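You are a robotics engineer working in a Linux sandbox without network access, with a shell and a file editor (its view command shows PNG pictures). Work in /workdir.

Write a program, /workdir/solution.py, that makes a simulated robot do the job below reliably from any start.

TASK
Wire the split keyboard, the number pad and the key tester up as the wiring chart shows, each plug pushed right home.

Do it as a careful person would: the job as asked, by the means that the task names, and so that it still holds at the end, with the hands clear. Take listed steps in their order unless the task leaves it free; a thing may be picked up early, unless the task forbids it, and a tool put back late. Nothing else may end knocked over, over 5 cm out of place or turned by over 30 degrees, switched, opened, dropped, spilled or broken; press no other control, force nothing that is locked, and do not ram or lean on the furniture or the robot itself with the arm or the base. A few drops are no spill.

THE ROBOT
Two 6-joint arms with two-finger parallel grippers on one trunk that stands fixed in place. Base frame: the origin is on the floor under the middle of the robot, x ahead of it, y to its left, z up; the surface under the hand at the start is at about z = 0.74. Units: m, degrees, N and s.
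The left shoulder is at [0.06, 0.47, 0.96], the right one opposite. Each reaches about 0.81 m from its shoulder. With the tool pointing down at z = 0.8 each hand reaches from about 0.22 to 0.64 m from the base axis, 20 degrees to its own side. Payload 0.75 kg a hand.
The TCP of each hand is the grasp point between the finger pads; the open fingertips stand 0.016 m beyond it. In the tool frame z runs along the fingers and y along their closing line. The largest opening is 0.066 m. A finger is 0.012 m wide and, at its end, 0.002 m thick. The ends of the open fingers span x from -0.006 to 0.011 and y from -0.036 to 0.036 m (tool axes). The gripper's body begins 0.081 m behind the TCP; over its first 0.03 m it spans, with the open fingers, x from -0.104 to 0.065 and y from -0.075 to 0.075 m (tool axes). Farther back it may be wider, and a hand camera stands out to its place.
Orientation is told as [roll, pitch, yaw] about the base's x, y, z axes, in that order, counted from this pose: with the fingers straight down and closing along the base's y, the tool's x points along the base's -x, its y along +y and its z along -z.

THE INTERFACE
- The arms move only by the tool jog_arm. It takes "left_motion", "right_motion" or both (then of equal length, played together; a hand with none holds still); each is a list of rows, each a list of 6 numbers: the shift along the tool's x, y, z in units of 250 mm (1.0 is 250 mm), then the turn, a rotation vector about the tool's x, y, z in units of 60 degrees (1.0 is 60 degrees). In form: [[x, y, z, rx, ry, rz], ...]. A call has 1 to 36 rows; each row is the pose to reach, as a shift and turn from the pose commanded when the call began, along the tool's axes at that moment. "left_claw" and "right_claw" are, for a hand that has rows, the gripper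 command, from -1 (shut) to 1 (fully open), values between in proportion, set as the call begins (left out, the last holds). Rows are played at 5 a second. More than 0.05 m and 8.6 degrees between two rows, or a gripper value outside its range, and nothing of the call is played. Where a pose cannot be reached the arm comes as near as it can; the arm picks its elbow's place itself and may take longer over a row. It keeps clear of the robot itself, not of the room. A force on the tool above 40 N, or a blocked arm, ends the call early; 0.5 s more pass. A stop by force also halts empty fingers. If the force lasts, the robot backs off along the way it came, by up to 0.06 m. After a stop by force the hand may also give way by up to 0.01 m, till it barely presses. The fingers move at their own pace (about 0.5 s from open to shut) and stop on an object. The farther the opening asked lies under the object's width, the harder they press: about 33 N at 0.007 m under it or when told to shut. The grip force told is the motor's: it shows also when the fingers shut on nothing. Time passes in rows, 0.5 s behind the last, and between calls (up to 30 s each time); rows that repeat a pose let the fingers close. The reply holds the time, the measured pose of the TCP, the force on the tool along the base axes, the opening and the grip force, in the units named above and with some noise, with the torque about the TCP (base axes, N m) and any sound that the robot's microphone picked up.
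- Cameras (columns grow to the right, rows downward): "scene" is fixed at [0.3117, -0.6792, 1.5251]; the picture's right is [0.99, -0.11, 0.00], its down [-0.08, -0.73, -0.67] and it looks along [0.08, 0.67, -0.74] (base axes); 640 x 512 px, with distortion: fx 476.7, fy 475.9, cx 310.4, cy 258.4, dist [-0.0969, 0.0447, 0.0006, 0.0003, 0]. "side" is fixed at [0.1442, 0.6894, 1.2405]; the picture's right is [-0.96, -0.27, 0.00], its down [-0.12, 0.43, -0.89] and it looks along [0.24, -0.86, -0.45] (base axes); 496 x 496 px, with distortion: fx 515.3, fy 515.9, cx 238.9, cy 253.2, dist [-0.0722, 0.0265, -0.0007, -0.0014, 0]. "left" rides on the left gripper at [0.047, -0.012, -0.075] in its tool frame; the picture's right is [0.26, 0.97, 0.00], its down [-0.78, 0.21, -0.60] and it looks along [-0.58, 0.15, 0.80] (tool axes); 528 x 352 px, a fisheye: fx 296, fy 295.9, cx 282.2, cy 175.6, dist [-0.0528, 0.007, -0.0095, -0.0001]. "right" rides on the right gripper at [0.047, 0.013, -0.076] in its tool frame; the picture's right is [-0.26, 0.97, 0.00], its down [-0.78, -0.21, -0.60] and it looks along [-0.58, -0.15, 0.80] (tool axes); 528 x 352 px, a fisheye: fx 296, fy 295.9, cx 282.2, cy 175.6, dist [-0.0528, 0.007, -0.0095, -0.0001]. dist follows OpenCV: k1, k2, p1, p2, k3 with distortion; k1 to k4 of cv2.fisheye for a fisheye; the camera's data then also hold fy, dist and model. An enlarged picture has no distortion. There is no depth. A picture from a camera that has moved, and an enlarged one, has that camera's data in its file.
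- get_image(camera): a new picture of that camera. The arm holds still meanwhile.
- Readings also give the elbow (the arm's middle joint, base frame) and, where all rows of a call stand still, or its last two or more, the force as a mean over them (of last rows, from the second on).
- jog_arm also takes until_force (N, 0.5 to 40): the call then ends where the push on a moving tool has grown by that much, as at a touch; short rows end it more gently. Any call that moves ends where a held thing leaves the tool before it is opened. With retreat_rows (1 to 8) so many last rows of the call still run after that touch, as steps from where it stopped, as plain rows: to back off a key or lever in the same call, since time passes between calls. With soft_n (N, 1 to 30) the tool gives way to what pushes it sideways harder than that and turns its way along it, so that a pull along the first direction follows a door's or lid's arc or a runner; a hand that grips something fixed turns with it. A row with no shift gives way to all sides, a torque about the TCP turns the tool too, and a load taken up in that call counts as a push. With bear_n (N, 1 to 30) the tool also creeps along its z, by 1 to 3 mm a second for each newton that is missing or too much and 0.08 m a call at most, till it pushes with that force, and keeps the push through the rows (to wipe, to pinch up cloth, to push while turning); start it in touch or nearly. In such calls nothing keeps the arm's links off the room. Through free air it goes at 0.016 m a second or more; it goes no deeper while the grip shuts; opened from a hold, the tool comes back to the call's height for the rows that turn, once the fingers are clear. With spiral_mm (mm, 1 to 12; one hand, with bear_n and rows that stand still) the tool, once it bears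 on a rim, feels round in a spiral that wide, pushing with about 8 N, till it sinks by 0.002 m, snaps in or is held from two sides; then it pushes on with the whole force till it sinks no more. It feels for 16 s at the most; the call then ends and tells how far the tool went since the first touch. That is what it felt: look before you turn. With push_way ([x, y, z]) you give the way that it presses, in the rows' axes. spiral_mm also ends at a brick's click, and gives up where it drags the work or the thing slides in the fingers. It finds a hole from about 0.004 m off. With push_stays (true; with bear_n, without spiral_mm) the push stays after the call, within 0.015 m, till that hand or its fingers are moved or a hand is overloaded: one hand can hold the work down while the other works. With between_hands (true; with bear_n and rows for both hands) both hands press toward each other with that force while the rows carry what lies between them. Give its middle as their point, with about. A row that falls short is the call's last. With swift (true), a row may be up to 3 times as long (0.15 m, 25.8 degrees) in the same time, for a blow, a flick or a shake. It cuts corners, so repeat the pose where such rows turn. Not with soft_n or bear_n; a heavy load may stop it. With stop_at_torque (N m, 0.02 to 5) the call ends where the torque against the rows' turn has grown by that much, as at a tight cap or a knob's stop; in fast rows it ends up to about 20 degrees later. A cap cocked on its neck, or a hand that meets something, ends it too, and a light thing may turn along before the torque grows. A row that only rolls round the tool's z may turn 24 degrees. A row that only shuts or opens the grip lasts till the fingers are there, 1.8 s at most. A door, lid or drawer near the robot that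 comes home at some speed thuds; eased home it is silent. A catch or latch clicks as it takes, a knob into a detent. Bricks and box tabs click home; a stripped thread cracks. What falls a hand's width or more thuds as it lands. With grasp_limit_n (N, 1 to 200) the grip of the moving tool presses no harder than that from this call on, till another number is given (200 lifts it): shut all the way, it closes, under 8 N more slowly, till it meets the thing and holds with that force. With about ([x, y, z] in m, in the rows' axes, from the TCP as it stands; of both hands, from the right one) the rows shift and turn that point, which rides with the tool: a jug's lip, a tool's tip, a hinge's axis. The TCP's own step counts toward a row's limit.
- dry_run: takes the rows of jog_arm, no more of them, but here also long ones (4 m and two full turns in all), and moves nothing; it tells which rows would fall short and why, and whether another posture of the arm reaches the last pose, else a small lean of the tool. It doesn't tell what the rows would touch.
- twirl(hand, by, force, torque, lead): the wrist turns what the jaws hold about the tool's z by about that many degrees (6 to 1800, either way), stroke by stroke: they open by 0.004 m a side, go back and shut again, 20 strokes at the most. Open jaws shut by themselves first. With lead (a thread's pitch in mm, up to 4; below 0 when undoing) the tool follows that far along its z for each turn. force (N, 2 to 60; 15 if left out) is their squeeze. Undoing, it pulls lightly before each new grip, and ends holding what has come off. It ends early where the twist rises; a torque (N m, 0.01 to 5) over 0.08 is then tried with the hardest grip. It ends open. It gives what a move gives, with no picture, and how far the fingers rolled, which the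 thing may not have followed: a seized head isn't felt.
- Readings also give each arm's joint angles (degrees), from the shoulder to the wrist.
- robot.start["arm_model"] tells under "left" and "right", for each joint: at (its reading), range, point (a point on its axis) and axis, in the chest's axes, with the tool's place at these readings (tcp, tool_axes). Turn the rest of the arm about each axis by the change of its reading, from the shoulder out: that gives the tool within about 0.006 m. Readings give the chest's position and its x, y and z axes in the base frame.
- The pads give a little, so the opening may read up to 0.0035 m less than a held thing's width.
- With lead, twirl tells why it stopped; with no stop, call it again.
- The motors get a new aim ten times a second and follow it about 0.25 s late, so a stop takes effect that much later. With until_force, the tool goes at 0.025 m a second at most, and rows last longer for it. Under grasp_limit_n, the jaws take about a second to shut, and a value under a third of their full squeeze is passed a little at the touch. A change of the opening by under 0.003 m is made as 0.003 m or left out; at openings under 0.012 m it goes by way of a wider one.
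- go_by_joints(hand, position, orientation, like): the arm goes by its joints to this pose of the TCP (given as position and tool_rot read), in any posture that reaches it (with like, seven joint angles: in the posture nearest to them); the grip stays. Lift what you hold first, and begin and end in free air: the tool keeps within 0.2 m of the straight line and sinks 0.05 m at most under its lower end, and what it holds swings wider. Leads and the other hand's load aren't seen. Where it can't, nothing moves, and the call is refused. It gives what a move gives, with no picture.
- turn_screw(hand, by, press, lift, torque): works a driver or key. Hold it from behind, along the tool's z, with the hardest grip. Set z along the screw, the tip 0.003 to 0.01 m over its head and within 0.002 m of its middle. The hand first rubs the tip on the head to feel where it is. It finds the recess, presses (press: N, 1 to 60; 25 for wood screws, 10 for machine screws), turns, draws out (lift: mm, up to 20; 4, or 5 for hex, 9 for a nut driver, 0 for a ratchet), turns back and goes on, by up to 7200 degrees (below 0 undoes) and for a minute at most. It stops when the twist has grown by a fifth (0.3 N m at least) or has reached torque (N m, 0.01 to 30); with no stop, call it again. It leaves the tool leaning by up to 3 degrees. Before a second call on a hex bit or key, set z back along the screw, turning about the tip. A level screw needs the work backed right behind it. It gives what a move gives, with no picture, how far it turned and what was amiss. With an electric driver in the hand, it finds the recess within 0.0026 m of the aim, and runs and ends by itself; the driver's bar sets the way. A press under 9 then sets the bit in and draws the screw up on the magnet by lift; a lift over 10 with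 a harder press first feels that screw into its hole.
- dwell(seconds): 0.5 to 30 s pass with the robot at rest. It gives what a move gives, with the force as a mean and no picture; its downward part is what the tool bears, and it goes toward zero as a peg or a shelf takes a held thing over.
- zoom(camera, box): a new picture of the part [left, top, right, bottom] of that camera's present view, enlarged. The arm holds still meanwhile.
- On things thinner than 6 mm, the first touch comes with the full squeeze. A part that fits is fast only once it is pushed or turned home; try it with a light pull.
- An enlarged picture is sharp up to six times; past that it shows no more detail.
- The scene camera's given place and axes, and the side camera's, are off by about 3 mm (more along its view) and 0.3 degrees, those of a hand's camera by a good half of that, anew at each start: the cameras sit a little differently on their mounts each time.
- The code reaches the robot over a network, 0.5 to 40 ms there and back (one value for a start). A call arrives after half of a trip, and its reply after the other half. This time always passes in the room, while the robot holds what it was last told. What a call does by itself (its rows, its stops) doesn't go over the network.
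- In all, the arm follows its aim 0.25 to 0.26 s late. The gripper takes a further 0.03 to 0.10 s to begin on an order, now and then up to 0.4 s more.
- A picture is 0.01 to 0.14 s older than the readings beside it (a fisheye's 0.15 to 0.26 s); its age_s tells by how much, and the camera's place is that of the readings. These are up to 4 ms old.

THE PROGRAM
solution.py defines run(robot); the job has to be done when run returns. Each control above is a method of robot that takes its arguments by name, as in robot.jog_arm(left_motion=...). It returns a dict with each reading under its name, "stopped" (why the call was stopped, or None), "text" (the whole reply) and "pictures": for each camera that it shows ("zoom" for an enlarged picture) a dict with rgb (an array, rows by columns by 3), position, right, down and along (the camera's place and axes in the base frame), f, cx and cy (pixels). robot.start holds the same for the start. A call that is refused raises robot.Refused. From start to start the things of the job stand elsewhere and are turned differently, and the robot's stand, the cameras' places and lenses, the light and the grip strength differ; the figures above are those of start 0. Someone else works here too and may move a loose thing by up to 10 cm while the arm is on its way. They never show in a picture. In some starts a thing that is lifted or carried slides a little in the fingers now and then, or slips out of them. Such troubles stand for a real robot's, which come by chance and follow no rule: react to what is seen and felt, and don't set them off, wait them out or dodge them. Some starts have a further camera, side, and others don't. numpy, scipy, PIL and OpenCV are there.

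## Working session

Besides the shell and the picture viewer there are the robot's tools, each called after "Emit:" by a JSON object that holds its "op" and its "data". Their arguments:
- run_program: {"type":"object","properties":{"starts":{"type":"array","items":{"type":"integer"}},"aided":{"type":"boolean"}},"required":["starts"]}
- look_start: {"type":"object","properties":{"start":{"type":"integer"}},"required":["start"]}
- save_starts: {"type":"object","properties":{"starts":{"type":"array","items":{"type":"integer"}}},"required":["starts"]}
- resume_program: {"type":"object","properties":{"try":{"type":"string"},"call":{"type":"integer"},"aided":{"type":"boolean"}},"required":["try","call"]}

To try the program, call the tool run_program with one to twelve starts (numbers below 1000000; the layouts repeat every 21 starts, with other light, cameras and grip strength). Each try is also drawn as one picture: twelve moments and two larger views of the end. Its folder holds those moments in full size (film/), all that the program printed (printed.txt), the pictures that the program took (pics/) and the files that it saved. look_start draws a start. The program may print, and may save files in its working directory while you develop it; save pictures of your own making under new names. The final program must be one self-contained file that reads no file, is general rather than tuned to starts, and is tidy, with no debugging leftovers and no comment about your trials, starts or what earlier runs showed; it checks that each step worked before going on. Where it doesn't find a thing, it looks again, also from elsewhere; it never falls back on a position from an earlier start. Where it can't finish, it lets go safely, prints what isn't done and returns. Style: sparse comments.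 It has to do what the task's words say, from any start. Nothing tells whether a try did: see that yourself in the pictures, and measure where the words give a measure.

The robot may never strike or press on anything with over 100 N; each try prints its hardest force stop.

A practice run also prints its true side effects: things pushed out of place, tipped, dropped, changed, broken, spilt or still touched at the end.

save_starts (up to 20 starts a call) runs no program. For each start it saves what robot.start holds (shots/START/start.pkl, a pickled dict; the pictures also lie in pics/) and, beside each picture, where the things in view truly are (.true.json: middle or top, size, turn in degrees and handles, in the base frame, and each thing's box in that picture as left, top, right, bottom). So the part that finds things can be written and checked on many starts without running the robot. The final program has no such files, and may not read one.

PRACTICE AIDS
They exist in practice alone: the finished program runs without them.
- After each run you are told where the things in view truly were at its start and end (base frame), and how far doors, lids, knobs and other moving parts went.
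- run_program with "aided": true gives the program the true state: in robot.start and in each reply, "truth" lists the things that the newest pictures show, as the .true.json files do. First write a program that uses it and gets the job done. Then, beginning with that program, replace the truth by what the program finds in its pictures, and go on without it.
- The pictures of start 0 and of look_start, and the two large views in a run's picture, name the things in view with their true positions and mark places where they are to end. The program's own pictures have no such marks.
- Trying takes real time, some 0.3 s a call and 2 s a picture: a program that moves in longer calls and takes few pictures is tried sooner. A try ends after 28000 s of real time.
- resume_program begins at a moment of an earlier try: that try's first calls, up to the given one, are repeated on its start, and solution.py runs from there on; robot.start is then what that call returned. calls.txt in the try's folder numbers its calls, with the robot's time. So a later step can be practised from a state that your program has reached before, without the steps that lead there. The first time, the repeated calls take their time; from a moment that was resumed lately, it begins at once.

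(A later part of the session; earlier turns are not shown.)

```bash
cd /workdir && wc -l src/* && cat src/60_job.py
```

```text
  168 src/10_geometry.py
  143 src/20_sockets.py
  226 src/30_plugs.py
  165 src/40_arm.py
   71 src/50_rig.py
  786 src/60_job.py
 1559 total


# The row of devices from left to right: half width, height, and the sockets' labels, kinds and places (mm).
DEVICES = {'power pack': (30, 66, [('OUT', 'barrel', 0)]),
           'key tester': (65, 55, [('POWER', 'barrel', 42), ('USB 1', 'usb_a', 0), ('USB 2', 'usb_a', -42)]),
           'number pad': (44, 41, [('USB', 'usb_c', 0)]),
           'main half': (65, 41, [('USB', 'usb_c', 35), ('LINK', 'jack', -40)]),
           'second half': (65, 41, [('LINK', 'jack', 40)])}
CHART = {'power pack OUT': 'red', 'key tester POWER': 'red', 'key tester USB 1': 'blue', 'main half USB': 'blue',
         'key tester USB 2': 'yellow', 'number pad USB': 'yellow', 'main half LINK': 'green', 'second half LINK': 'green'}
PITCHES = range(0, -41, -4)
NO_FORCE = np.zeros(3)
CARRY_HEIGHT = TABLE + 0.048
EMPTY, STARTED, HOME = range(3)
SEATED = np.vstack([np.insert(patch(-26, 0, -6, 6, 4), 2, 5, 1), np.insert(patch(-50, -26, 0, 0, 4), 2, 2, 1)]) * MM
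# Ways in which a plug may have moved in the fingers: along, up (mm) and tilted (degrees).
SLIPS = [(0, 0, 0), (0, 0, -12), (0, 0, 12), (4, 0, 0), (-4, 0, 0), (0, -4, 0), (4, 0, -12), (-4, 0, 12),
         (0, 0, -24), (0, 0, 24), (8, 0, 0), (-8, 0, 0), (-12, 0, 0), (12, 0, 0), (0, -5, 20), (0, -5, -20)]


class Setback(Exception):
    """A step did not work; the hand lets go and the job is planned anew."""


class Socket:
    def __init__(self, device, label, kind, offset):
        self.device, self.name, self.kind, self.offset = device, f'{device} {label}', kind, offset * MM
        self.colour, self.pin = CHART[self.name], PINS[kind][0] * MM
        self.sort = (self.colour, kind)
        self.pose, self.state, self.shortfall, self.tries, self.pushes = None, EMPTY, 0.0, 0, 0

    def face(self):
        """The middle of the device's front, at the table."""
        return self.pose @ shift(0, -self.offset, -SOCKET_HEIGHTS[self.kind])


def grasp_of(kind, pitch, flipped=False, clearance=1.2 * MM):
    """The tool in a plug's frame, with the fingertips so far above the plug's underside."""
    R = tool_axes(pitch, 180 * flipped)
    back = 13.5 + (0 if flipped else 0.35 * max(0, pitch + 12))
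    tips = np.c_[FINGER[:2, 0], [0, 0], FINGER[:2, 1]] * MM
    drop = ((PAD - tips) @ R.T)[:, 2].max()
    return frame(R, np.array([-back * MM, 0, drop - BODIES[kind][2] / 2 * MM + clearance]) - R @ PAD)


def stance(plug):
    """A plug's pose, leaning only as far as the fingers need to follow it; level where it stands on edge."""
    roll, pitch, yaw = angles(plug.pose)
    roll = np.sign(roll) * np.clip(abs(roll) - 7, 0, 26) * (abs(roll) < 42 or plug.kind in ROUND)
    return frame(euler(roll, np.sign(pitch) * np.clip(abs(pitch) - 4, 0, 14), yaw), plug.pose[:3, 3])


def landing(grasp, opening, strands):
    """Where along a plug the fingers can come down with the least of other cables caught, and how much that is."""
    caught = {offset: in_fingers(shift(offset) @ grasp, opening, strands).sum() for offset in np.arange(-30, 13, 6) * MM}
    offset = min(caught, key=lambda offset: caught[offset] + abs(offset) / MM)
    return offset, caught[offset]


def distance_to(point, corners):
    corners = np.array(corners)[:, :2]
    line = corners[:-1] + np.linspace(0, 1, 20)[:, None, None] * np.diff(corners, axis=0)
    return norm(line - point[:2], axis=-1).min()


class Wiring:
    def __init__(self, robot):
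        self.rig = Rig(robot)
        self.arms, self.look = self.rig.arms, self.rig.look
        self.sockets = [Socket(device, *entry) for device, (_, _, entries) in DEVICES.items() for entry in entries]
        self.surveyed, self.squared, self.rounds, self.snaps, self.pops = False, set(), 0, 0, 0
        self.loose, self.clutter, self.held, self.fumbles = [], np.zeros((0, 2)), None, Counter()

    def having(self, *states):
        return [socket for socket in self.sockets if socket.state in states]

    # Getting about

    def rise(self, arm, height=TABLE + 0.09):
        T = arm.pose()
        if T[2, 3] < height - 0.02:
            arm.step(shift(-0.004, 0, height - T[2, 3]) @ T, force=NO_FORCE, rest=0)

    def fly(self, arm, goal):
        """Takes an empty hand to a goal over the top of the cables; by its joints where the straight way is barred."""
        above = shift(z=max(0.01, TABLE + 0.075 - goal[2, 3])) @ goal
        for by_joints in (False, True):
            self.rise(arm)
            if by_joints or not arm.anchored:
                arm.anchor(shift(z=0.03) @ (arm.as_read(above) if by_joints else arm.reading()))
            via = [above] if norm(arm.pose()[:2, 3] - goal[:2, 3]) > 0.03 else []
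            if arm.step(goal, via, claw=WIDE_OPEN) and arm.anchored:
                return
            if self.rig.reply['stopped']:
                raise Setback('the hand was stopped on its way')
        if norm(arm.pose()[:3, 3] - goal[:3, 3]) > 0.03:
            raise Setback('the hand cannot get there')

    def park(self, arm):
        goal = frame(tool_axes(5), [0.32, arm.sign * 0.36, TABLE + 0.26])
        if norm(arm.pose()[:3, 3] - goal[:3, 3]) > 0.04:
            self.fly(arm, goal)

    def travel(self, arm, goal):
        self.park(self.arms[arm is self.arms[0]])
        self.fly(arm, goal)

    def easiest(self, goal_at):
        """The arm and the pitch that reach goal_at(pitch) best."""
        cost, k, pitch = min((arm.strain(goal_at(pitch)) + ((pitch + 16) / 12)**2, k, pitch)
                             for k, arm in enumerate(self.arms) for pitch in PITCHES[3:])
        if cost == np.inf:
            return self.arms[int(goal_at(0)[1, 3] < 0)], PITCHES[-1]
        return self.arms[k], pitch

    def obstructed(self, tool, opening):
        """Whether the hand would meet the table, a device or a plug that is in."""
        points = carry(tool, hand_points(opening))
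        for socket in self.sockets:
            half_width, height, _ = DEVICES[socket.device]
            x, y, z = carry(inv(socket.face()), points).T / MM
            if ((x > -1.5) & (np.abs(y) < half_width + 8) & (z < height + 8)).any():
                return True
            if socket.state != EMPTY and in_fingers(tool, opening, carry(socket.pose, SEATED), True).any():
                return True
        return points[:len(HAND), 2].min() < TABLE + 0.008

    # Sockets

    def sockets_in(self, arm, view, T, depth, half_width, half_height):
        """The empty sockets about T. They stand upright, which tells the hand's true tilt."""
        found = find_sockets(view, T, depth, half_width, half_height)
        if found:
            weight = 1 if view.scale(T) > 4 else 0.6
            arm.correct(weight * np.mean([turn_of(level(S)[:3, :3] @ S[:3, :3].T) for _, S in found], 0))
        found = [(kind, level(arm.pose() @ inv(view.tool) @ S)) for kind, S in found]
        log('  sockets', *['%s %s %.1f' % (k, S[:3, 3] * 1e3, heading(S)) for k, S in found], angles(arm.tilt), '%.1f' % heading(arm.spin))
        return found

    def scan(self, arm, x, z, first):
        """One hand's pass along the row. A socket that shows from two places tells the hand's true heading."""
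        sightings, errors = [], []
        for y in arm.sign * np.arange(first, -0.02, -0.07):
            self.travel(arm, frame(tool_axes(-8), [x, y, z]))
            T, place = shift(x + 0.15, y, TABLE + 0.021), arm.pose()[:3, 3]
            for kind, S in self.sockets_in(arm, self.look(arm, box_points(T, -56, 56, 78, 27)), T, 56, 68, 22):
                for other_kind, other, before in sightings:
                    seen, true = (other - S)[:3, 3] + place - before, place - before
                    if other_kind == kind and abs((other - S)[1, 3]) < 0.015 and norm(true) > 0.04:
                        errors.append(np.arctan2(np.cross(seen, true)[2], seen[:2] @ true[:2]))
                sightings.append((kind, S, place))
        error = np.median(errors or [0]) * UP
        log('  yaw', np.degrees(errors))
        arm.correct(error)
        return [(kind, frame(turned(error), place) @ shift(*-place) @ S) for kind, S, place in sightings]

    def survey(self):
        """Looks along the row till every empty socket is found."""
        found, wanted = [], self.having(EMPTY)
        for station in ((0.36, 0.83, 0.4), (0.39, 0.82, 0.43), (0.33, 0.83, 0.37), (0.27, 0.83, 0.45)):
            for kind, S in [sighting for arm in self.arms for sighting in self.scan(arm, *station)]:
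                found = [(k, other) for k, other in found if norm(other[:2, 3] - S[:2, 3]) > 0.026] + [(kind, S)]
            found.sort(key=lambda item: -item[1][1, 3])
            if [kind for kind, _ in found] == [socket.kind for socket in wanted]:
                for socket, (_, S) in zip(wanted, found):
                    if socket.pose is not None:
                        self.move_device(socket, S)
                    socket.pose = S
                self.surveyed = True
                return
        self.surveyed = all(socket.pose is not None for socket in self.sockets)
        raise Setback('not all sockets were found')

    def viewpoint(self, socket, pitch, ahead=0.0, aside=0.0, up=0.0):
        R = tool_axes(pitch, heading(socket.pose))
        height = 0.05 - SOCKET_HEIGHTS[socket.kind] + up
        T = frame(R, carry(socket.pose, [ahead - 0.035, aside, height]) - R @ PAD)
        while self.obstructed(T, WIDE_OPEN):
            T = shift(-0.002, 0, 0.004) @ T
        return T

    def move_device(self, socket, S):
        """Takes S as the socket's pose, and its neighbours along."""
        if socket.pose[0, 3] - S[0, 3] > 0.014 or abs(heading(S) - heading(socket.pose)) > 6:
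            self.squared.discard(socket.device)
        change = S @ inv(socket.pose)
        for other in self.sockets:
            if other.device == socket.device:
                other.pose = level(change @ other.pose)

    def see_empty(self, arm, view, socket):
        for kind, S in self.sockets_in(arm, view, socket.pose, 14, 22, 14):
            if kind == socket.kind and abs(S[1, 3] - socket.pose[1, 3]) < (0.021 if kind == 'usb_a' else 0.03):
                self.move_device(socket, S)
                return True
        return False

    def locate(self, arm, socket, pitch):
        """Measures an empty socket from near by, with the hand that will work on it."""
        for offset in ((0, 0, 0), (0, 0.018, 0.012), (0.015, -0.018, 0.025), (0.02, 0, 0.005)):
            self.travel(arm, self.viewpoint(socket, pitch, *offset))
            if self.see_empty(arm, self.look(arm, box_points(socket.pose, -12, 12, 32, 19)), socket):
                return
        if self.examine(socket) is None:
            self.surveyed = False
        raise Setback(f'{socket.name} is not as it was')

    def square(self, socket):
        """Slides a device back against the rail, which then holds it against the plugs."""
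        corner = np.array([FINGER[0, 0], 0, FINGER[0, 1]]) * MM

        def tool_at(pitch, x):
            R, (_, y, z) = tool_axes(pitch), socket.face()[:3, 3]
            return frame(R, [x, y + 0.008 * np.sign(y) * (abs(y) < 0.04), z + 0.019] - R @ corner)

        rail = max(other.face()[0, 3] for other in self.sockets)
        arm, pitch = self.easiest(lambda pitch: tool_at(pitch, rail))
        self.locate(arm, socket, pitch)
        x = socket.face()[0, 3]
        arm.step(tool_at(pitch, x - 0.016), [shift(z=0.03) @ tool_at(pitch, x - 0.016)], claw=0.038)
        arm.step(tool_at(pitch, x - 0.008))
        force, x = 0, carry(arm.pose(), corner)[0]
        for _ in range(50):
            pushed = arm.step(tool_at(pitch, x + 0.004), force=force * EYE[0], rest=2)
            before, x = x, carry(arm.pose(), corner)[0]
            log('  square', force, carry(arm.pose(), corner) * 1e3, np.array(arm.value('contact_force')))
            stuck = x - before < 0.0015
            if not pushed or (stuck and (force >= 17 or arm.value('contact_force')[0] < -27)):
                break
            force += 3.5 * stuck
        arm.step(tool_at(pitch, x - 0.02), [arm.pose()], force=NO_FORCE, rest=0)
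        self.move_device(socket, shift(x, *socket.face()[1:3, 3]) @ inv(socket.face()) @ socket.pose)
        self.locate(arm, socket, pitch)
        self.squared.add(socket.device)

    def examine(self, socket):
        """Looks whether a socket is empty or its plug home or standing out; None where nothing could be told."""
        arm, pitch = self.easiest(lambda pitch: self.viewpoint(socket, pitch, 0.018))
        allowed, shortfalls = (1.15 if socket.kind in ROUND else 0.85) * MM, []
        for aside, up in ((0, 0), (0.015, 0.015), (-0.015, 0.015), (0, 0.03)):
            self.travel(arm, self.viewpoint(socket, pitch, 0.018, aside, up))
            view = self.look(arm, box_points(socket.pose, -45, 6, 22, 12))
            shortfall = self.measure_shortfall(view, socket)
            if shortfall is not None:
                shortfalls.append(shortfall)
                if len(shortfalls) == 2 or not allowed - 0.2 * MM < shortfall < 2.5 * MM:
                    break
            elif not shortfalls and self.see_empty(arm, view, socket):
                socket.state = EMPTY
                return EMPTY
        if not shortfalls:
            return None
        socket.shortfall = np.mean(shortfalls)
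        socket.state = HOME if socket.shortfall < allowed else STARTED
        return socket.state

    def measure_shortfall(self, view, socket):
        """How far the plug in a socket stands out from being home; None where no plug shows in it."""
        place = socket.pose[:3, 3]
        floor = Floor(view, place[:2] - [0.07, 0.035], place[:2] + [0.012, 0.035], place[2])
        places = [T[:3, 3] for _, T in floor.candidates(socket.colour) if norm(T[:3, 3] - place) < 0.025] + [place]
        starts = [frame(euler(yaw=heading(socket.pose) + yaw), p) @ shift(x * MM)
                  for x, yaw in ((0, 0), (-5, 0), (5, 0), (0, -10), (0, 10)) for p in places]
        P, share = best_fit(view, starts, socket.sort, spread(6, 4), 3)
        if share < 0.45:
            return None
        hidden = view.hidden.copy()
        for cloud in (body_points(socket.kind), pin_points(socket.kind) * [0.2, 1, 1]):
            view.hide(view.pixels(cloud, P), 0.4 * view.scale(P))
        fits = [fit_socket(view, P @ frame(euler(yaw=yaw), [x, 0, 0]), None, spread(2, [1, 1, 2]), 1.2)
                for x in np.arange(0, socket.pin, 2 * MM) for yaw in (0, heading(inv(P) @ socket.pose))]
        S, plate = max(fits, key=lambda fit: fit[1] + likeness(view, fit[0], socket.kind)[0])
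        match, view.hidden = likeness(view, S, socket.kind)[0], hidden
        front, eye = carry(inv(S), [P[:3, 3], view.pose[:3, 3]])
        on_axis = front + (eye - front) * front[2] / (front[2] - eye[2])
        askew = BODIES[socket.kind][1] / 2 * MM * max(0, abs((inv(S) @ P)[1, 0]) - 0.02)
< truncated lines 285-504 >
...ot @ inv(plug.in_hand)
        arm.step(shift(z=0.003) @ tool, [shift(-0.012, 0, 0.01) @ arm.pose(), shift(z=CARRY_HEIGHT - spot[2, 3]) @ tool],
                 force=NO_FORCE, pace=0.02)
        plug.pose = spot
        self.let_go(arm)

    def let_go(self, arm):
        arm.grip(min(arm.value('width') + 0.011, WIDE_OPEN))
        self.held = None
        arm.step(shift(-0.003, 0, 0.035) @ arm.pose(), force=NO_FORCE, rest=0, pace=0.015)

    # Plugging in

    def tip(self, arm, plug, socket):
        """The pin's tip in the socket's frame."""
        return carry(inv(socket.pose) @ arm.pose() @ plug.in_hand, [socket.pin, 0, 0])

    def tool_for(self, plug, socket, depth):
        return socket.pose @ shift(depth - socket.pin) @ inv(plug.in_hand)

    def check_hold(self, arm, plug, socket):
        tool = self.tool_for(plug, socket, socket.pin)
        x, _, z = carry(inv(socket.face()) @ tool, hand_points(arm.value('width'))).T
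        overlap = SOCKET_HEIGHTS[plug.kind] + BODIES[plug.kind][2] / 2 * MM - z.min()
        if (arm.strain(tool) == np.inf or z.min() < 0.002 or ((x > -0.001) & (z < 0.072)).any()
                or overlap < (2.5 - 0.5 * socket.tries) * MM):
            raise Setback(f'the {plug.colour} plug sits badly in the fingers')

    def line_up(self, arm, plug, socket):
        """Brings the pin up to the hole, once the socket has shown past the plug."""
        seen = self.sight(arm, plug, socket, 10)
        for depth in (-0.013, -0.03, -0.02, -0.013):
            self.check_hold(arm, plug, socket)
            arm.step(self.tool_for(plug, socket, depth))
            seen = self.sight(arm, plug, socket, 7 if seen else 14) or seen
            if seen and depth == -0.013:
                break
        if not seen:
            raise Setback(f'{socket.name} does not show past the plug')
        arm.step(self.tool_for(plug, socket, -0.009))
        for depth in (-6.5, -4.5, -3.5, -3, -2.5):
            arm.nudge(carry(plug.in_hand, [socket.pin, 0, 0]), carry(socket.pose, [depth * MM, 0, 0]), learn=depth < -4)
            if depth in (-6.5, -3.5):
                self.sight(arm, plug, socket, 3)
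            tip = self.tip(arm, plug, socket)
            log('  glide', depth, tip * 1e3)
            if depth > -5 and np.abs(tip[1:]).max() < 0.8 * MM:
                break
        arm.nudge(carry(plug.in_hand, [socket.pin, 0, 0]), carry(socket.pose, [1.0 * MM, 0, 0]), learn=False)

    def enter(self, arm, plug, socket):
        """Steers the pin over the plate under a light push till it sinks in; gives that push, or None."""
        push, aside = 0.0, np.zeros(2)
        for _ in range(14):
            self.sight(arm, plug, socket, 4)
            depth, *miss = self.tip(arm, plug, socket) / MM
            log('  enter %.0f' % push, aside, np.r_[depth, miss], np.array(arm.value('contact_force')))
            if depth > 1.0 and norm(miss) < 3:
                return push
            if norm(miss) > 6 or push > 18:
                break
            off = np.abs(miss) > 0.5
            aside = np.where(off, aside * (aside * miss < 0) - np.clip(0.5 * np.array(miss), -1, 1), aside / 2)
            push += 3.0 if push < 3 or norm(miss) < 1.1 else 1.5 * (depth < -1.2) + 0.4
            arm.step(self.tool_for(plug, socket, (depth + 1.5) * MM), force=socket.pose[:3, :3] @ np.r_[push, aside])
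        return None

    def press(self, arm, plug, socket, push):
        """Pushes straight in, ever harder, till the plug snaps, and then once more."""
        for force in [force for force in (7, 11, 15, 18, 21, 24, 27, 30) if force > push]:
            depth, snapped = self.tip(arm, plug, socket)[0], self.rig.snaps > self.snaps
            if depth > socket.pin + 3 * MM:
                break
            push = min(push + 3, 30) if snapped else force
            arm.step(self.tool_for(plug, socket, depth + (0.7 if snapped else 1.5) * MM), force=push * socket.pose[:3, 0])
            if snapped:
                break
        snapped = self.rig.snaps > self.snaps
        log('  pressed', '%d' % push, self.tip(arm, plug, socket) * 1e3, int(snapped))
        arm.step(arm.pose(), force=NO_FORCE, rest=1)
        if not snapped:
            self.sight(arm, plug, socket, 4)
        socket.shortfall = 0.0 if snapped else max(0.0, socket.pin - self.tip(arm, plug, socket)[0])
        socket.state = HOME if snapped else STARTED if socket.shortfall < socket.pin - 2 * MM else EMPTY

    def insert(self, arm, plug, socket):
        self.sight(arm, plug)
        self.check_hold(arm, plug, socket)
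        before = self.tool_for(plug, socket, -0.022)
        above = shift(-0.008, 0, CARRY_HEIGHT - TABLE - SOCKET_HEIGHTS[socket.kind]) @ before
        if not arm.step(before, [above], pace=0.025):
            raise Setback('the hand was stopped on its way')
        self.snaps = self.rig.snaps
        for _ in range(4):
            self.line_up(arm, plug, socket)
            push = self.enter(arm, plug, socket)
            if push is not None:
                self.press(arm, plug, socket, push)
            if socket.state != EMPTY:
                return self.let_go(arm)
            log('  missed')
            arm.step(shift(*socket.pose[:3, 0] * -0.016) @ arm.pose(), force=NO_FORCE)
        raise Setback(f'the plug did not go into {socket.name}')

    def push_again(self, socket):
        """Takes hold of a plug that stands out of its socket and pushes it home."""
        log('JOB again', socket.name, socket.shortfall * 1e3)
        socket.pushes += 1
        _, arm, pitch = min(self.ways(socket), key=lambda way: way[0])
        plug = Plug(*socket.sort, socket.pose @ shift(-socket.shortfall), 3)
        try:
            grasp = grasp_of(plug.kind, pitch)
            self.hover(arm, plug, grasp)
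            goal = stance(plug) @ grasp
            self.close_on(arm, goal, goal, BODIES[plug.kind][1] * MM + 0.009)
            plug.in_hand = inv(arm.pose()) @ stance(plug)
            self.sight(arm, plug)
            socket.pose[:3, 3] = carry(arm.pose() @ plug.in_hand, [socket.shortfall, 0, 0])
            self.snaps = self.rig.snaps
            self.press(arm, plug, socket, 0)
        finally:
            self.let_go(arm)
            self.examine(socket)

    # Planning

    def hold_cost(self, arm, tool, opening):
        return np.inf if self.obstructed(tool, opening) else arm.strain(tool) + 0.3 * arm.strain(shift(z=0.04) @ tool)

    def grasp_cost(self, arm, pose, kind, pitch, flipped=False):
        return self.hold_cost(arm, level(pose) @ grasp_of(kind, pitch, flipped), BODIES[kind][1] * MM + 0.009)

    def ways(self, socket):
        """The arms and pitches that can push a plug into this socket, as (cost, arm, pitch)."""
        liked = -16 + (0, -6, 5)[socket.tries % 3]
        ways = [(arm.strain(socket.pose @ grasp_of(socket.kind, pitch)) + ((pitch - liked) / 14)**2, arm, pitch)
                for arm in self.arms for pitch in PITCHES]
        ways = [way for way in ways if way[0] < np.inf]
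        if not ways:
            raise Setback(f'{socket.name} is out of reach')
        least = min(way[0] for way in ways)
        return [(cost - least, arm, pitch) for cost, arm, pitch in ways]

    def best_way(self, pose, socket, ways):
        return min(((cost + self.grasp_cost(arm, pose, socket.kind, pitch), arm, pitch) for cost, arm, pitch in ways),
                   key=lambda way: way[0])

    def blocks(self, pose, socket):
        x, y, _ = carry(inv(socket.pose) @ pose, np.outer([6, -13, -30], EYE[0]) * MM).T
        return SOCKET_HEIGHTS[socket.kind] < 0.02 and ((x > -0.058) & (np.abs(y) < 0.02)).any()

    def free_spot(self, arm, plug, socket):
        """A clear place to lay a held plug down, from which it can be plugged into its socket."""
        front = min(other.pose[0, 3] for other in self.sockets)
        ways, here, facing, spots = self.ways(socket), plug.middle(), heading(plug.pose), []
        yaws = (0, -40, 40) if abs(facing) < 90 else np.sign(facing) * np.array([0, 40, 80, 120])
        for back, aside, yaw in product((0.045, 0.07, 0.095, 0.12), np.arange(-0.2, 0.201, 0.02), yaws):
            middle = np.array([front - back - 0.013, here[1] + aside, TABLE + BODIES[plug.kind][2] / 2 * MM])
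            spot = frame(euler(yaw=yaw), middle) @ shift(0.013)
            crowd = (np.abs(self.clutter - middle[:2]) < [0.03, 0.022]).all(1).sum()
            cost = (5 * norm(middle - here) + 12 * abs(middle[1] - socket.pose[1, 3]) + min(crowd / 12, 4) + abs(yaw) / 20
                    + 4 * any(self.blocks(spot, other) for other in self.having(EMPTY)))
            if self.sockets[-1].pose[1, 3] - 0.08 < middle[1] < self.sockets[0].pose[1, 3]:
                spots.append((cost, spot))
        best = (np.inf, None)
        for cost, spot in sorted(spots, key=lambda item: item[0]):
            if cost < best[0]:
                cost += self.hold_cost(arm, spot @ inv(plug.in_hand), BODIES[plug.kind][1] * MM + 0.011)
            if cost < best[0]:
                best = min(best, (cost + 2 * min(self.best_way(spot, socket, ways)[0], 8), spot), key=lambda item: item[0])
        return best[1]

    def shift_plug(self, plug, socket):
        """Moves a plug to a better place on the table."""
        holds = [(self.grasp_cost(arm, plug.pose, plug.kind, pitch, flipped) + ((pitch + 16) / 16)**2 + 3 * flipped,
                  k, pitch, flipped) for k, arm in enumerate(self.arms) for pitch in PITCHES for flipped in (False, True)]
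        if min(holds)[0] == np.inf or self.fumbles[plug.sort] % 4 == 2:
            return self.drag(plug, socket)
        _, k, pitch, flipped = min(holds)
        log('SHIFT', plug.colour, k, pitch, flipped)
        self.pick(self.arms[k], plug, socket, pitch, flipped)
        self.put_down()

    def twin(self, socket):
        return next(other for other in self.sockets if other.colour == socket.colour and other is not socket)

    def hindrance(self, job, later, jobs):
        """What it costs to do a job before another: its cable is laid over the other's plug, or the like."""
        (socket, plug), (other_socket, other) = job, later
        trail = [carry(socket.pose, [-0.055, 0, 0]), *carry(plug.pose, [[-0.055, 0, 0], [-0.11, 0, 0]])]
        cord = carry(other.pose, [[-0.035, 0, 0], [-0.11, 0, 0]])
        far_end = dict(jobs).get(self.twin(other_socket), self.twin(other_socket))
        start, *ends = (thing.pose[1, 3] > socket.pose[1, 3] for thing in (other, other_socket, far_end))
        hooked = plug.colour != other.colour and start not in ends
        return (4 * max(0, 1 - distance_to(other.middle(), trail) / 0.04) + 6 * self.blocks(other.pose, socket)
                + max(0, 1 - distance_to(carry(other_socket.pose, [-0.04, 0, 0]), trail) / 0.03)
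                + 2 * max(0, 1 - distance_to(plug.middle(), cord) / 0.025) + 3 * hooked)

    def jobs(self):
        """The empty sockets, each with its loose plug."""
        jobs = []
        for socket in self.having(EMPTY):
            mates = [plug for plug in self.loose if plug.sort == socket.sort and all(plug is not job[1] for job in jobs)]
            side = (socket.pose - self.twin(socket).pose)[1, 3]
            if mates:
                jobs.append((socket, max(mates, key=lambda plug: plug.middle()[1] * side)))
        if not jobs:
            raise Setback('no loose plug was found')
        return jobs

    def next_job(self, jobs):
        """The first job of the order, cable by cable, that tangles the cables least."""
        hindrance = np.array([[self.hindrance(job, later, jobs) for later in jobs] for job in jobs])
        cables = [ends for ends in ([k for k, job in enumerate(jobs) if job[0].colour == colour] for colour in CABLES) if ends]
        orders = [sum(ends, ()) for row in permutations(cables) for ends in product(*map(permutations, row))]

        def cost(order):
            socket, plug = jobs[order[0]]
            waiting = sum(order.index(ends[0]) for ends in cables if len(ends) == 1)
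            return (np.triu(hindrance[np.ix_(order, order)], 1).sum() + 4 * min(waiting, 3) + 2 * socket.tries
                    + 3 * max(0, 2.2 - plug.quality) + 0.02 * order[0])

        return jobs[min(orders, key=cost)[0]]

    def plug_next(self):
        self.sweep()
        jobs = self.jobs()
        socket, plug = self.next_job(jobs)
        cost, arm, pitch = self.best_way(plug.pose, socket, self.ways(socket))
        blockers = [job for job in jobs if job[1] is not plug and self.blocks(job[1].pose, socket)]
        log('JOB', socket.name, plug.pose[:3, 3] * 1e3, angles(plug.pose), '%.2f' % plug.quality, arm.side, pitch, '%.1f' % cost, len(blockers))
        socket.tries += 1
        if blockers or cost > 6 + socket.tries or self.fumbles[plug.sort] % 4 == 2:
            self.shift_plug(*(blockers[0] if blockers else (socket, plug))[::-1])
            socket.tries -= 1
            return
        self.locate(arm, socket, pitch)
        if socket.device in self.squared:
            if not self.pick(arm, plug, socket, pitch):
                return self.put_down()
            self.insert(arm, plug, socket)
            self.loose.remove(plug)
            self.examine(socket)

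    def advance(self):
        """Does the next step; True once every plug has been seen home."""
        if not self.surveyed:
            self.survey()
        for device in DEVICES:
            empty = [socket for socket in self.having(EMPTY) if socket.device == device]
            if empty and device not in self.squared:
                self.square(min(empty, key=lambda socket: abs(socket.offset)))
        started = [socket for socket in self.having(STARTED) if socket.pushes < 3]
        if self.rig.pops > self.pops or not (started or self.having(EMPTY)):
            for socket in self.having(STARTED, HOME):
                if self.examine(socket) is None:
                    socket.state = STARTED
            self.pops = self.rig.pops
            return not self.having(EMPTY) and all(socket.pushes >= 3 for socket in self.having(STARTED))
        if started:
            self.push_again(started[0])
        else:
            self.plug_next()
        return False

    def run(self):
        for self.rounds in range(48):
            try:
                if self.advance():
                    return
            except Setback as setback:
                log('SETBACK', setback)
                if self.held:
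                    self.put_down()

    def withdraw(self):
        if self.held:
            self.put_down()
        for arm in self.arms:
            self.park(arm)


def run(robot):
    wiring = Wiring(robot)
    for step in (wiring.run, wiring.withdraw):
        try:
            step()
        except (Setback, robot.Refused) as problem:
            print('Stopped:', problem)
    for socket in wiring.having(EMPTY, STARTED):
        print(f'Not done: the {socket.colour} plug is not home in {socket.name}.')
```

```bash
cd /workdir && cat src/40_arm.py src/50_rig.py
```

```text
JOINTS = [0, 1, 3, 4, 5, 6]
STIFFNESS = np.degrees([1.35, 5.0, 4.0, 1.15, 2.35, 1.0])  # N m a radian
PAD = np.array([2.5, 0, 11.0]) * MM
PAD_GIVE = 1.1 * MM
WIDE_OPEN = 0.066


def tool_axes(pitch=0.0, yaw=0.0):
    return euler(0, pitch, yaw) @ FINGERS_DOWN


class Arm:
    """One arm. A joint lags its command by sag + or - friction; both are learnt from free moves and fed forward."""

    def __init__(self, rig, side):
        self.rig, self.side = rig, side
        self.sign = 1 if side == 'left' else -1
        model, chest = rig.reply['arm_model'][side], np.array(rig.reply['chest position'])
        self.q0 = np.radians(model['at'])[JOINTS]
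        self.limits = np.radians(model['range'])[JOINTS]
        self.pivots = np.array(model['point'])[JOINTS] + chest
        self.axes = unit(np.array(model['axis'])[JOINTS])
        self.home = frame(Rotation.from_matrix(np.array(model['tool_axes']).T).as_matrix(), model['tcp'] + chest)
        self.command, self.aim, self.anchored = self.reading(), self.q0.copy(), False
        self.lag = np.radians([[0, 0.2], [-1.0, 0.7], [-0.6, 0.35], [0, 0.25], [0, 0.2], [0, 0.35]])
        self.doubt = np.array([np.diag(np.radians([0.6, 0.2])**2)] * 6)
        self.tilt, self.spin = EYE, EYE

    def value(self, name):
        return self.rig.reply[f'{self.side}_{name}']

    def reading(self):
        return frame(euler(*self.value('tool_rot')) @ FINGERS_DOWN, self.value('position'))

    def pose(self):
        """The reading, with the tilt and the spin about the tool's axis that the camera has shown."""
        T = self.reading()
        return frame(self.tilt @ T[:3, :3] @ self.spin, T[:3, 3])

    def as_read(self, T):
        return frame(self.tilt.T @ T[:3, :3] @ self.spin.T, T[:3, 3])

    def correct(self, turn):
        """Takes in that the hand is truly turned by this much more, about the base's axes."""
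        R = turned(turn) @ self.pose()[:3, :3]
        self.spin = self.spin @ turned(UP * turn[2] / R[2, 2])
        self.tilt = R @ (self.reading()[:3, :3] @ self.spin).T

    def forward(self, q):
        T, axes, pivots = np.eye(4), [], []
        for axis, pivot, angle in zip(self.axes, self.pivots, q - self.q0):
            axes.append(T[:3, :3] @ axis)
            pivots.append(carry(T, pivot))
            R = turned(axis * angle)
            T = T @ frame(R, pivot - R @ pivot)
        T = T @ self.home
        return T, np.vstack([np.cross(axes, T[:3, 3] - pivots).T, np.transpose(axes)])

    def solve(self, T, q):
        q = q.copy()
        for _ in range(40):
            here, J = self.forward(q)
            miss = np.r_[T[:3, 3] - here[:3, 3], cv2.Rodrigues(T[:3, :3] @ here[:3, :3].T)[0].ravel()]
            if np.abs(miss).max() < 2e-5:
                break
            step = np.linalg.solve(J.T @ J + 1e-5 * np.eye(6), J.T @ miss)
            q += step * min(1, 0.3 / np.abs(step).max())
            q[2] = max(q[2], 0.1)
        return q

    def joints(self):
        return self.solve(self.reading(), np.radians(self.value('joint angles'))[JOINTS])

    def strain(self, goal):
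        """How near a goal is to a stretched elbow, a straight wrist or a joint's end; infinite where it is out of reach."""
        T = self.as_read(goal)
        q = self.solve(T, self.q0)
        _, _, elbow, forearm, wrist, _ = np.degrees(q)
        room = np.degrees(np.minimum(q - self.limits[:, 0], self.limits[:, 1] - q)).min()
        if norm(gap(self.forward(q)[0], T)) > 1e-3 or room < 2.5 or elbow < 18 or wrist < 8 or abs(forearm) > 100:
            return np.inf
        return (max(0, 42 - elbow) / 12)**2 + (max(0, 26 - wrist) / 8)**2 + (max(0, 8 - room) / 3)**2

    def play(self, poses, claw=None, rest=3, pace=0.04):
        """Runs the command through these poses and lets the arm come to rest; False if it ended early."""
        path = [self.command]
        for T in poses:
            start, step = path[-1], gap(path[-1], T)
            count = int(max(norm(step[:3]) / pace, np.degrees(norm(step[3:])) / 7)) + 1
            path += [stepped(start, step * (k + 1) / count) for k in range(count)]
        path = path[1:] + path[-1:] * rest
        grip = {} if claw is None else {self.side + '_claw': float(np.clip(2 * claw / WIDE_OPEN - 1, -1, 1))}
        for k in range(0, len(path), 36):
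            part = path[k:k + 36]
            rows = [(gap(self.command, T) / np.repeat([0.25, np.pi / 3], 3)).tolist() for T in part]
            reply = self.rig.call('jog_arm', **{self.side + '_motion': rows}, **grip)
            short = re.search(r'out of reach.*?row (\d+)', reply['text'])
            self.command = self.reading() if reply['stopped'] else part[int(short[1]) - 1 if short else -1]
            if reply['stopped'] or short:
                self.anchored = False
                return False
        return True

    def grip(self, opening):
        self.play([self.command], claw=opening, rest=2)

    def learn(self, before, way):
        q = self.joints()
        lead, moved = self.aim - q, q - before
        travel = norm(moved[:3])
        if np.abs(lead - self.lag[:, 0] - way * self.lag[:, 1]).max() > np.radians(2.5):
            self.anchored = False
            return
        for j in range(6):
            self.doubt[j] += np.diag(np.radians([0.05, 0.015])**2 + (travel * np.array([0.02, 0.002]))**2)
            h = np.array([1.0, way[j]])
            surprise = lead[j] - h @ self.lag[j]
            if way[j] and (moved[j] * way[j] > np.radians(0.08) or surprise * way[j] > 0):
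                gain = self.doubt[j] @ h / (h @ self.doubt[j] @ h + np.radians(0.1)**2)
                self.lag[j] += gain * np.clip(surprise, -0.02, 0.02)
                self.doubt[j] -= np.outer(gain, h @ self.doubt[j])
        self.lag[:, 1] = np.clip(self.lag[:, 1], np.radians(0.08), np.radians(2))

    def step(self, goal, via=(), force=None, **options):
        """Moves to a goal. With force, the move is in touch, and the pads press with that force on top of it."""
        q = start = self.joints()
        path = []
        for T in via:
            q = self.solve(self.as_read(T), q)
            path.append(self.forward(q + self.lag[:, 0])[0])
        end = self.solve(self.as_read(goal), q)
        way = np.sign(end - q) * (np.abs(end - q) > np.radians([0.05, 0.05, 0.05, 0.15, 0.15, 0.15]))
        self.aim = end + self.lag[:, 0] + way * self.lag[:, 1]
        if force is not None:
            T, J = self.forward(end)
            self.aim += J.T @ np.r_[force, np.cross(T[:3, :3] @ PAD, force)] / STIFFNESS
        done = self.play(path + [self.forward(self.aim)[0]], **options)
        if done and force is None and not via and norm(end - start) < 0.5:
            self.learn(start, way)
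        return done

    def nudge(self, point, goal, learn=True):
        """Brings a point of the tool to a goal with the three big joints, while the wrist stays as it is."""
        q = self.joints()
        T, J = self.forward(q)
        here = carry(self.pose(), point)
        need = np.linalg.solve(J[:3, :3] + np.cross(J[3:, :3].T, here - T[:3, 3]).T, goal - here)
        way = np.r_[np.sign(need) * (np.abs(need) > np.radians(0.025)), 0, 0, 0]
        self.aim = q + np.r_[need, 0, 0, 0] + self.lag[:, 0] + way * self.lag[:, 1]
        done = self.play([self.forward(self.aim)[0]])
        if done and learn:
            self.learn(q, way)
        return done

    def anchor(self, goal):
        """Goes to a pose in free air by the joints, after which the command is known outright."""
        try:
            self.rig.call('go_by_joints', hand=self.side, position=goal[:3, 3].tolist(),
                          orientation=angles(goal[:3, :3] @ FINGERS_DOWN).tolist(),
                          like=np.insert(np.degrees(self.solve(goal, self.q0)), 2, 0).tolist())
        except self.rig.robot.Refused:
            return
        self.command, self.anchored = goal, not self.rig.reply['stopped']


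# Corners of a finger's inner face in the tool frame (x, z), and the finger's thickness there, in mm.
FINGER = np.array([[-3, 16.5, 2.5], [8.5, 16.5, 2.5], [-9, -20, 24], [20, -20, 24], [-16, -62, 45], [30, -62, 45]])
FINGER_LEAN = 0.075
HAND = np.array([[x, y, z] for x, z, half in ((-104, -81, 75), (65, -81, 75), (62, -66, 35), (80, -110, 75))
                 for y in (-half, 0, half)]) * MM


def finger_points(side, opening, offset=0.0, margin=0.0):
    x, z, thickness = FINGER.T * MM
    inner = np.c_[x, offset + side * (opening / 2 - margin + FINGER_LEAN * (z.max() - z)), z]
    cloud = np.vstack([inner, inner + np.outer(side * (thickness + 2 * margin), EYE[1])])
    return (cloud[:, None] + cloud[None]).reshape(-1, 3) / 2


def hand_points(opening):
    return np.vstack([HAND, finger_points(-1, opening), finger_points(1, opening)])


def in_fingers(tool, opening, points, outer=False):
    """Which points lie between the fingers or at their tips; with outer, also those under their backs."""
    x, y, z = carry(inv(tool), points).T / MM
    low, high, thickness = (np.interp(-z, -FINGER[::2, 1], part) for part in (FINGER[::2, 0], FINGER[1::2, 0], FINGER[::2, 2]))
    return (x > low - 2) & (x < high + 2) & (z < 24) & (np.abs(y) < opening / 2 / MM + (thickness + 1 if outer else 3))


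def hide_fingers(view, opening, offset, margin):
    view.hidden[:] = 0
    for side in (-1, 1):
        view.hide(view.pixels(finger_points(side, opening, offset, margin), view.tool))


def box_points(T, back, front, half_width, half_height):
    return carry(T, (CORNERS * [(front - back) / 2, half_width, half_height] + [(back + front) / 2, 0, 0]) * MM)


class Rig:
    """The robot with its two arms and their cameras."""

    def __init__(self, robot):
        self.robot, self.reply, self.snaps, self.pops = robot, dict(robot.start), 0, 0
        self.arms = [Arm(self, side) for side in ('left', 'right')]
        for arm in self.arms:
            arm.wide = wide = View(robot.start['pictures'][arm.side])
            arm.camera, arm.finger_offset = inv(arm.reading()) @ wide.pose, 0.0
            table = np.c_[patch(300, 440, -60, 60, 4) * MM + [0, arm.pose()[1, 3]], np.full(36 * 31, TABLE)]
            white = np.median(sample(wide.rgb, wide.pixels(table)[None])[0], axis=0) + 1
            arm.balance = np.clip(white.mean() / white, 0.75, 1.3).astype(np.float32)

    def call(self, name, **arguments):
        reply = getattr(self.robot, name)(**arguments)
        self.reply = {**self.reply, 'stopped': None, **reply}
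        heard = ' '.join(line for line in reply['text'].splitlines() if line.startswith('heard'))
        self.snaps += 'snap' in heard or 'click' in heard
        self.pops += 'pop' in heard
        return reply

    def look(self, arm, points):
        """The hand camera's picture, enlarged to these points."""
        uv = arm.wide.lens(carry(inv(arm.pose() @ arm.camera), points))
        half = int(np.clip(np.ptp(uv, axis=0).max() / 2 + 6, 44, min(arm.wide.size) / 2 - 1))
        middle = np.clip((uv.min(0) + uv.max(0)) / 2, half, arm.wide.size - half).astype(int)
        box = np.r_[middle - half, middle + half].tolist()
        picture = self.call('zoom', camera=arm.side, box=box)['pictures']['zoom']
        view = View(picture)
        view.tool, view.balance = arm.pose(), arm.balance
        view.pose = view.tool @ arm.camera
        hide_fingers(view, arm.value('width'), arm.finger_offset, 1.2 * MM)
        log('pic', keep(picture, view, self, arm))
        return view
```

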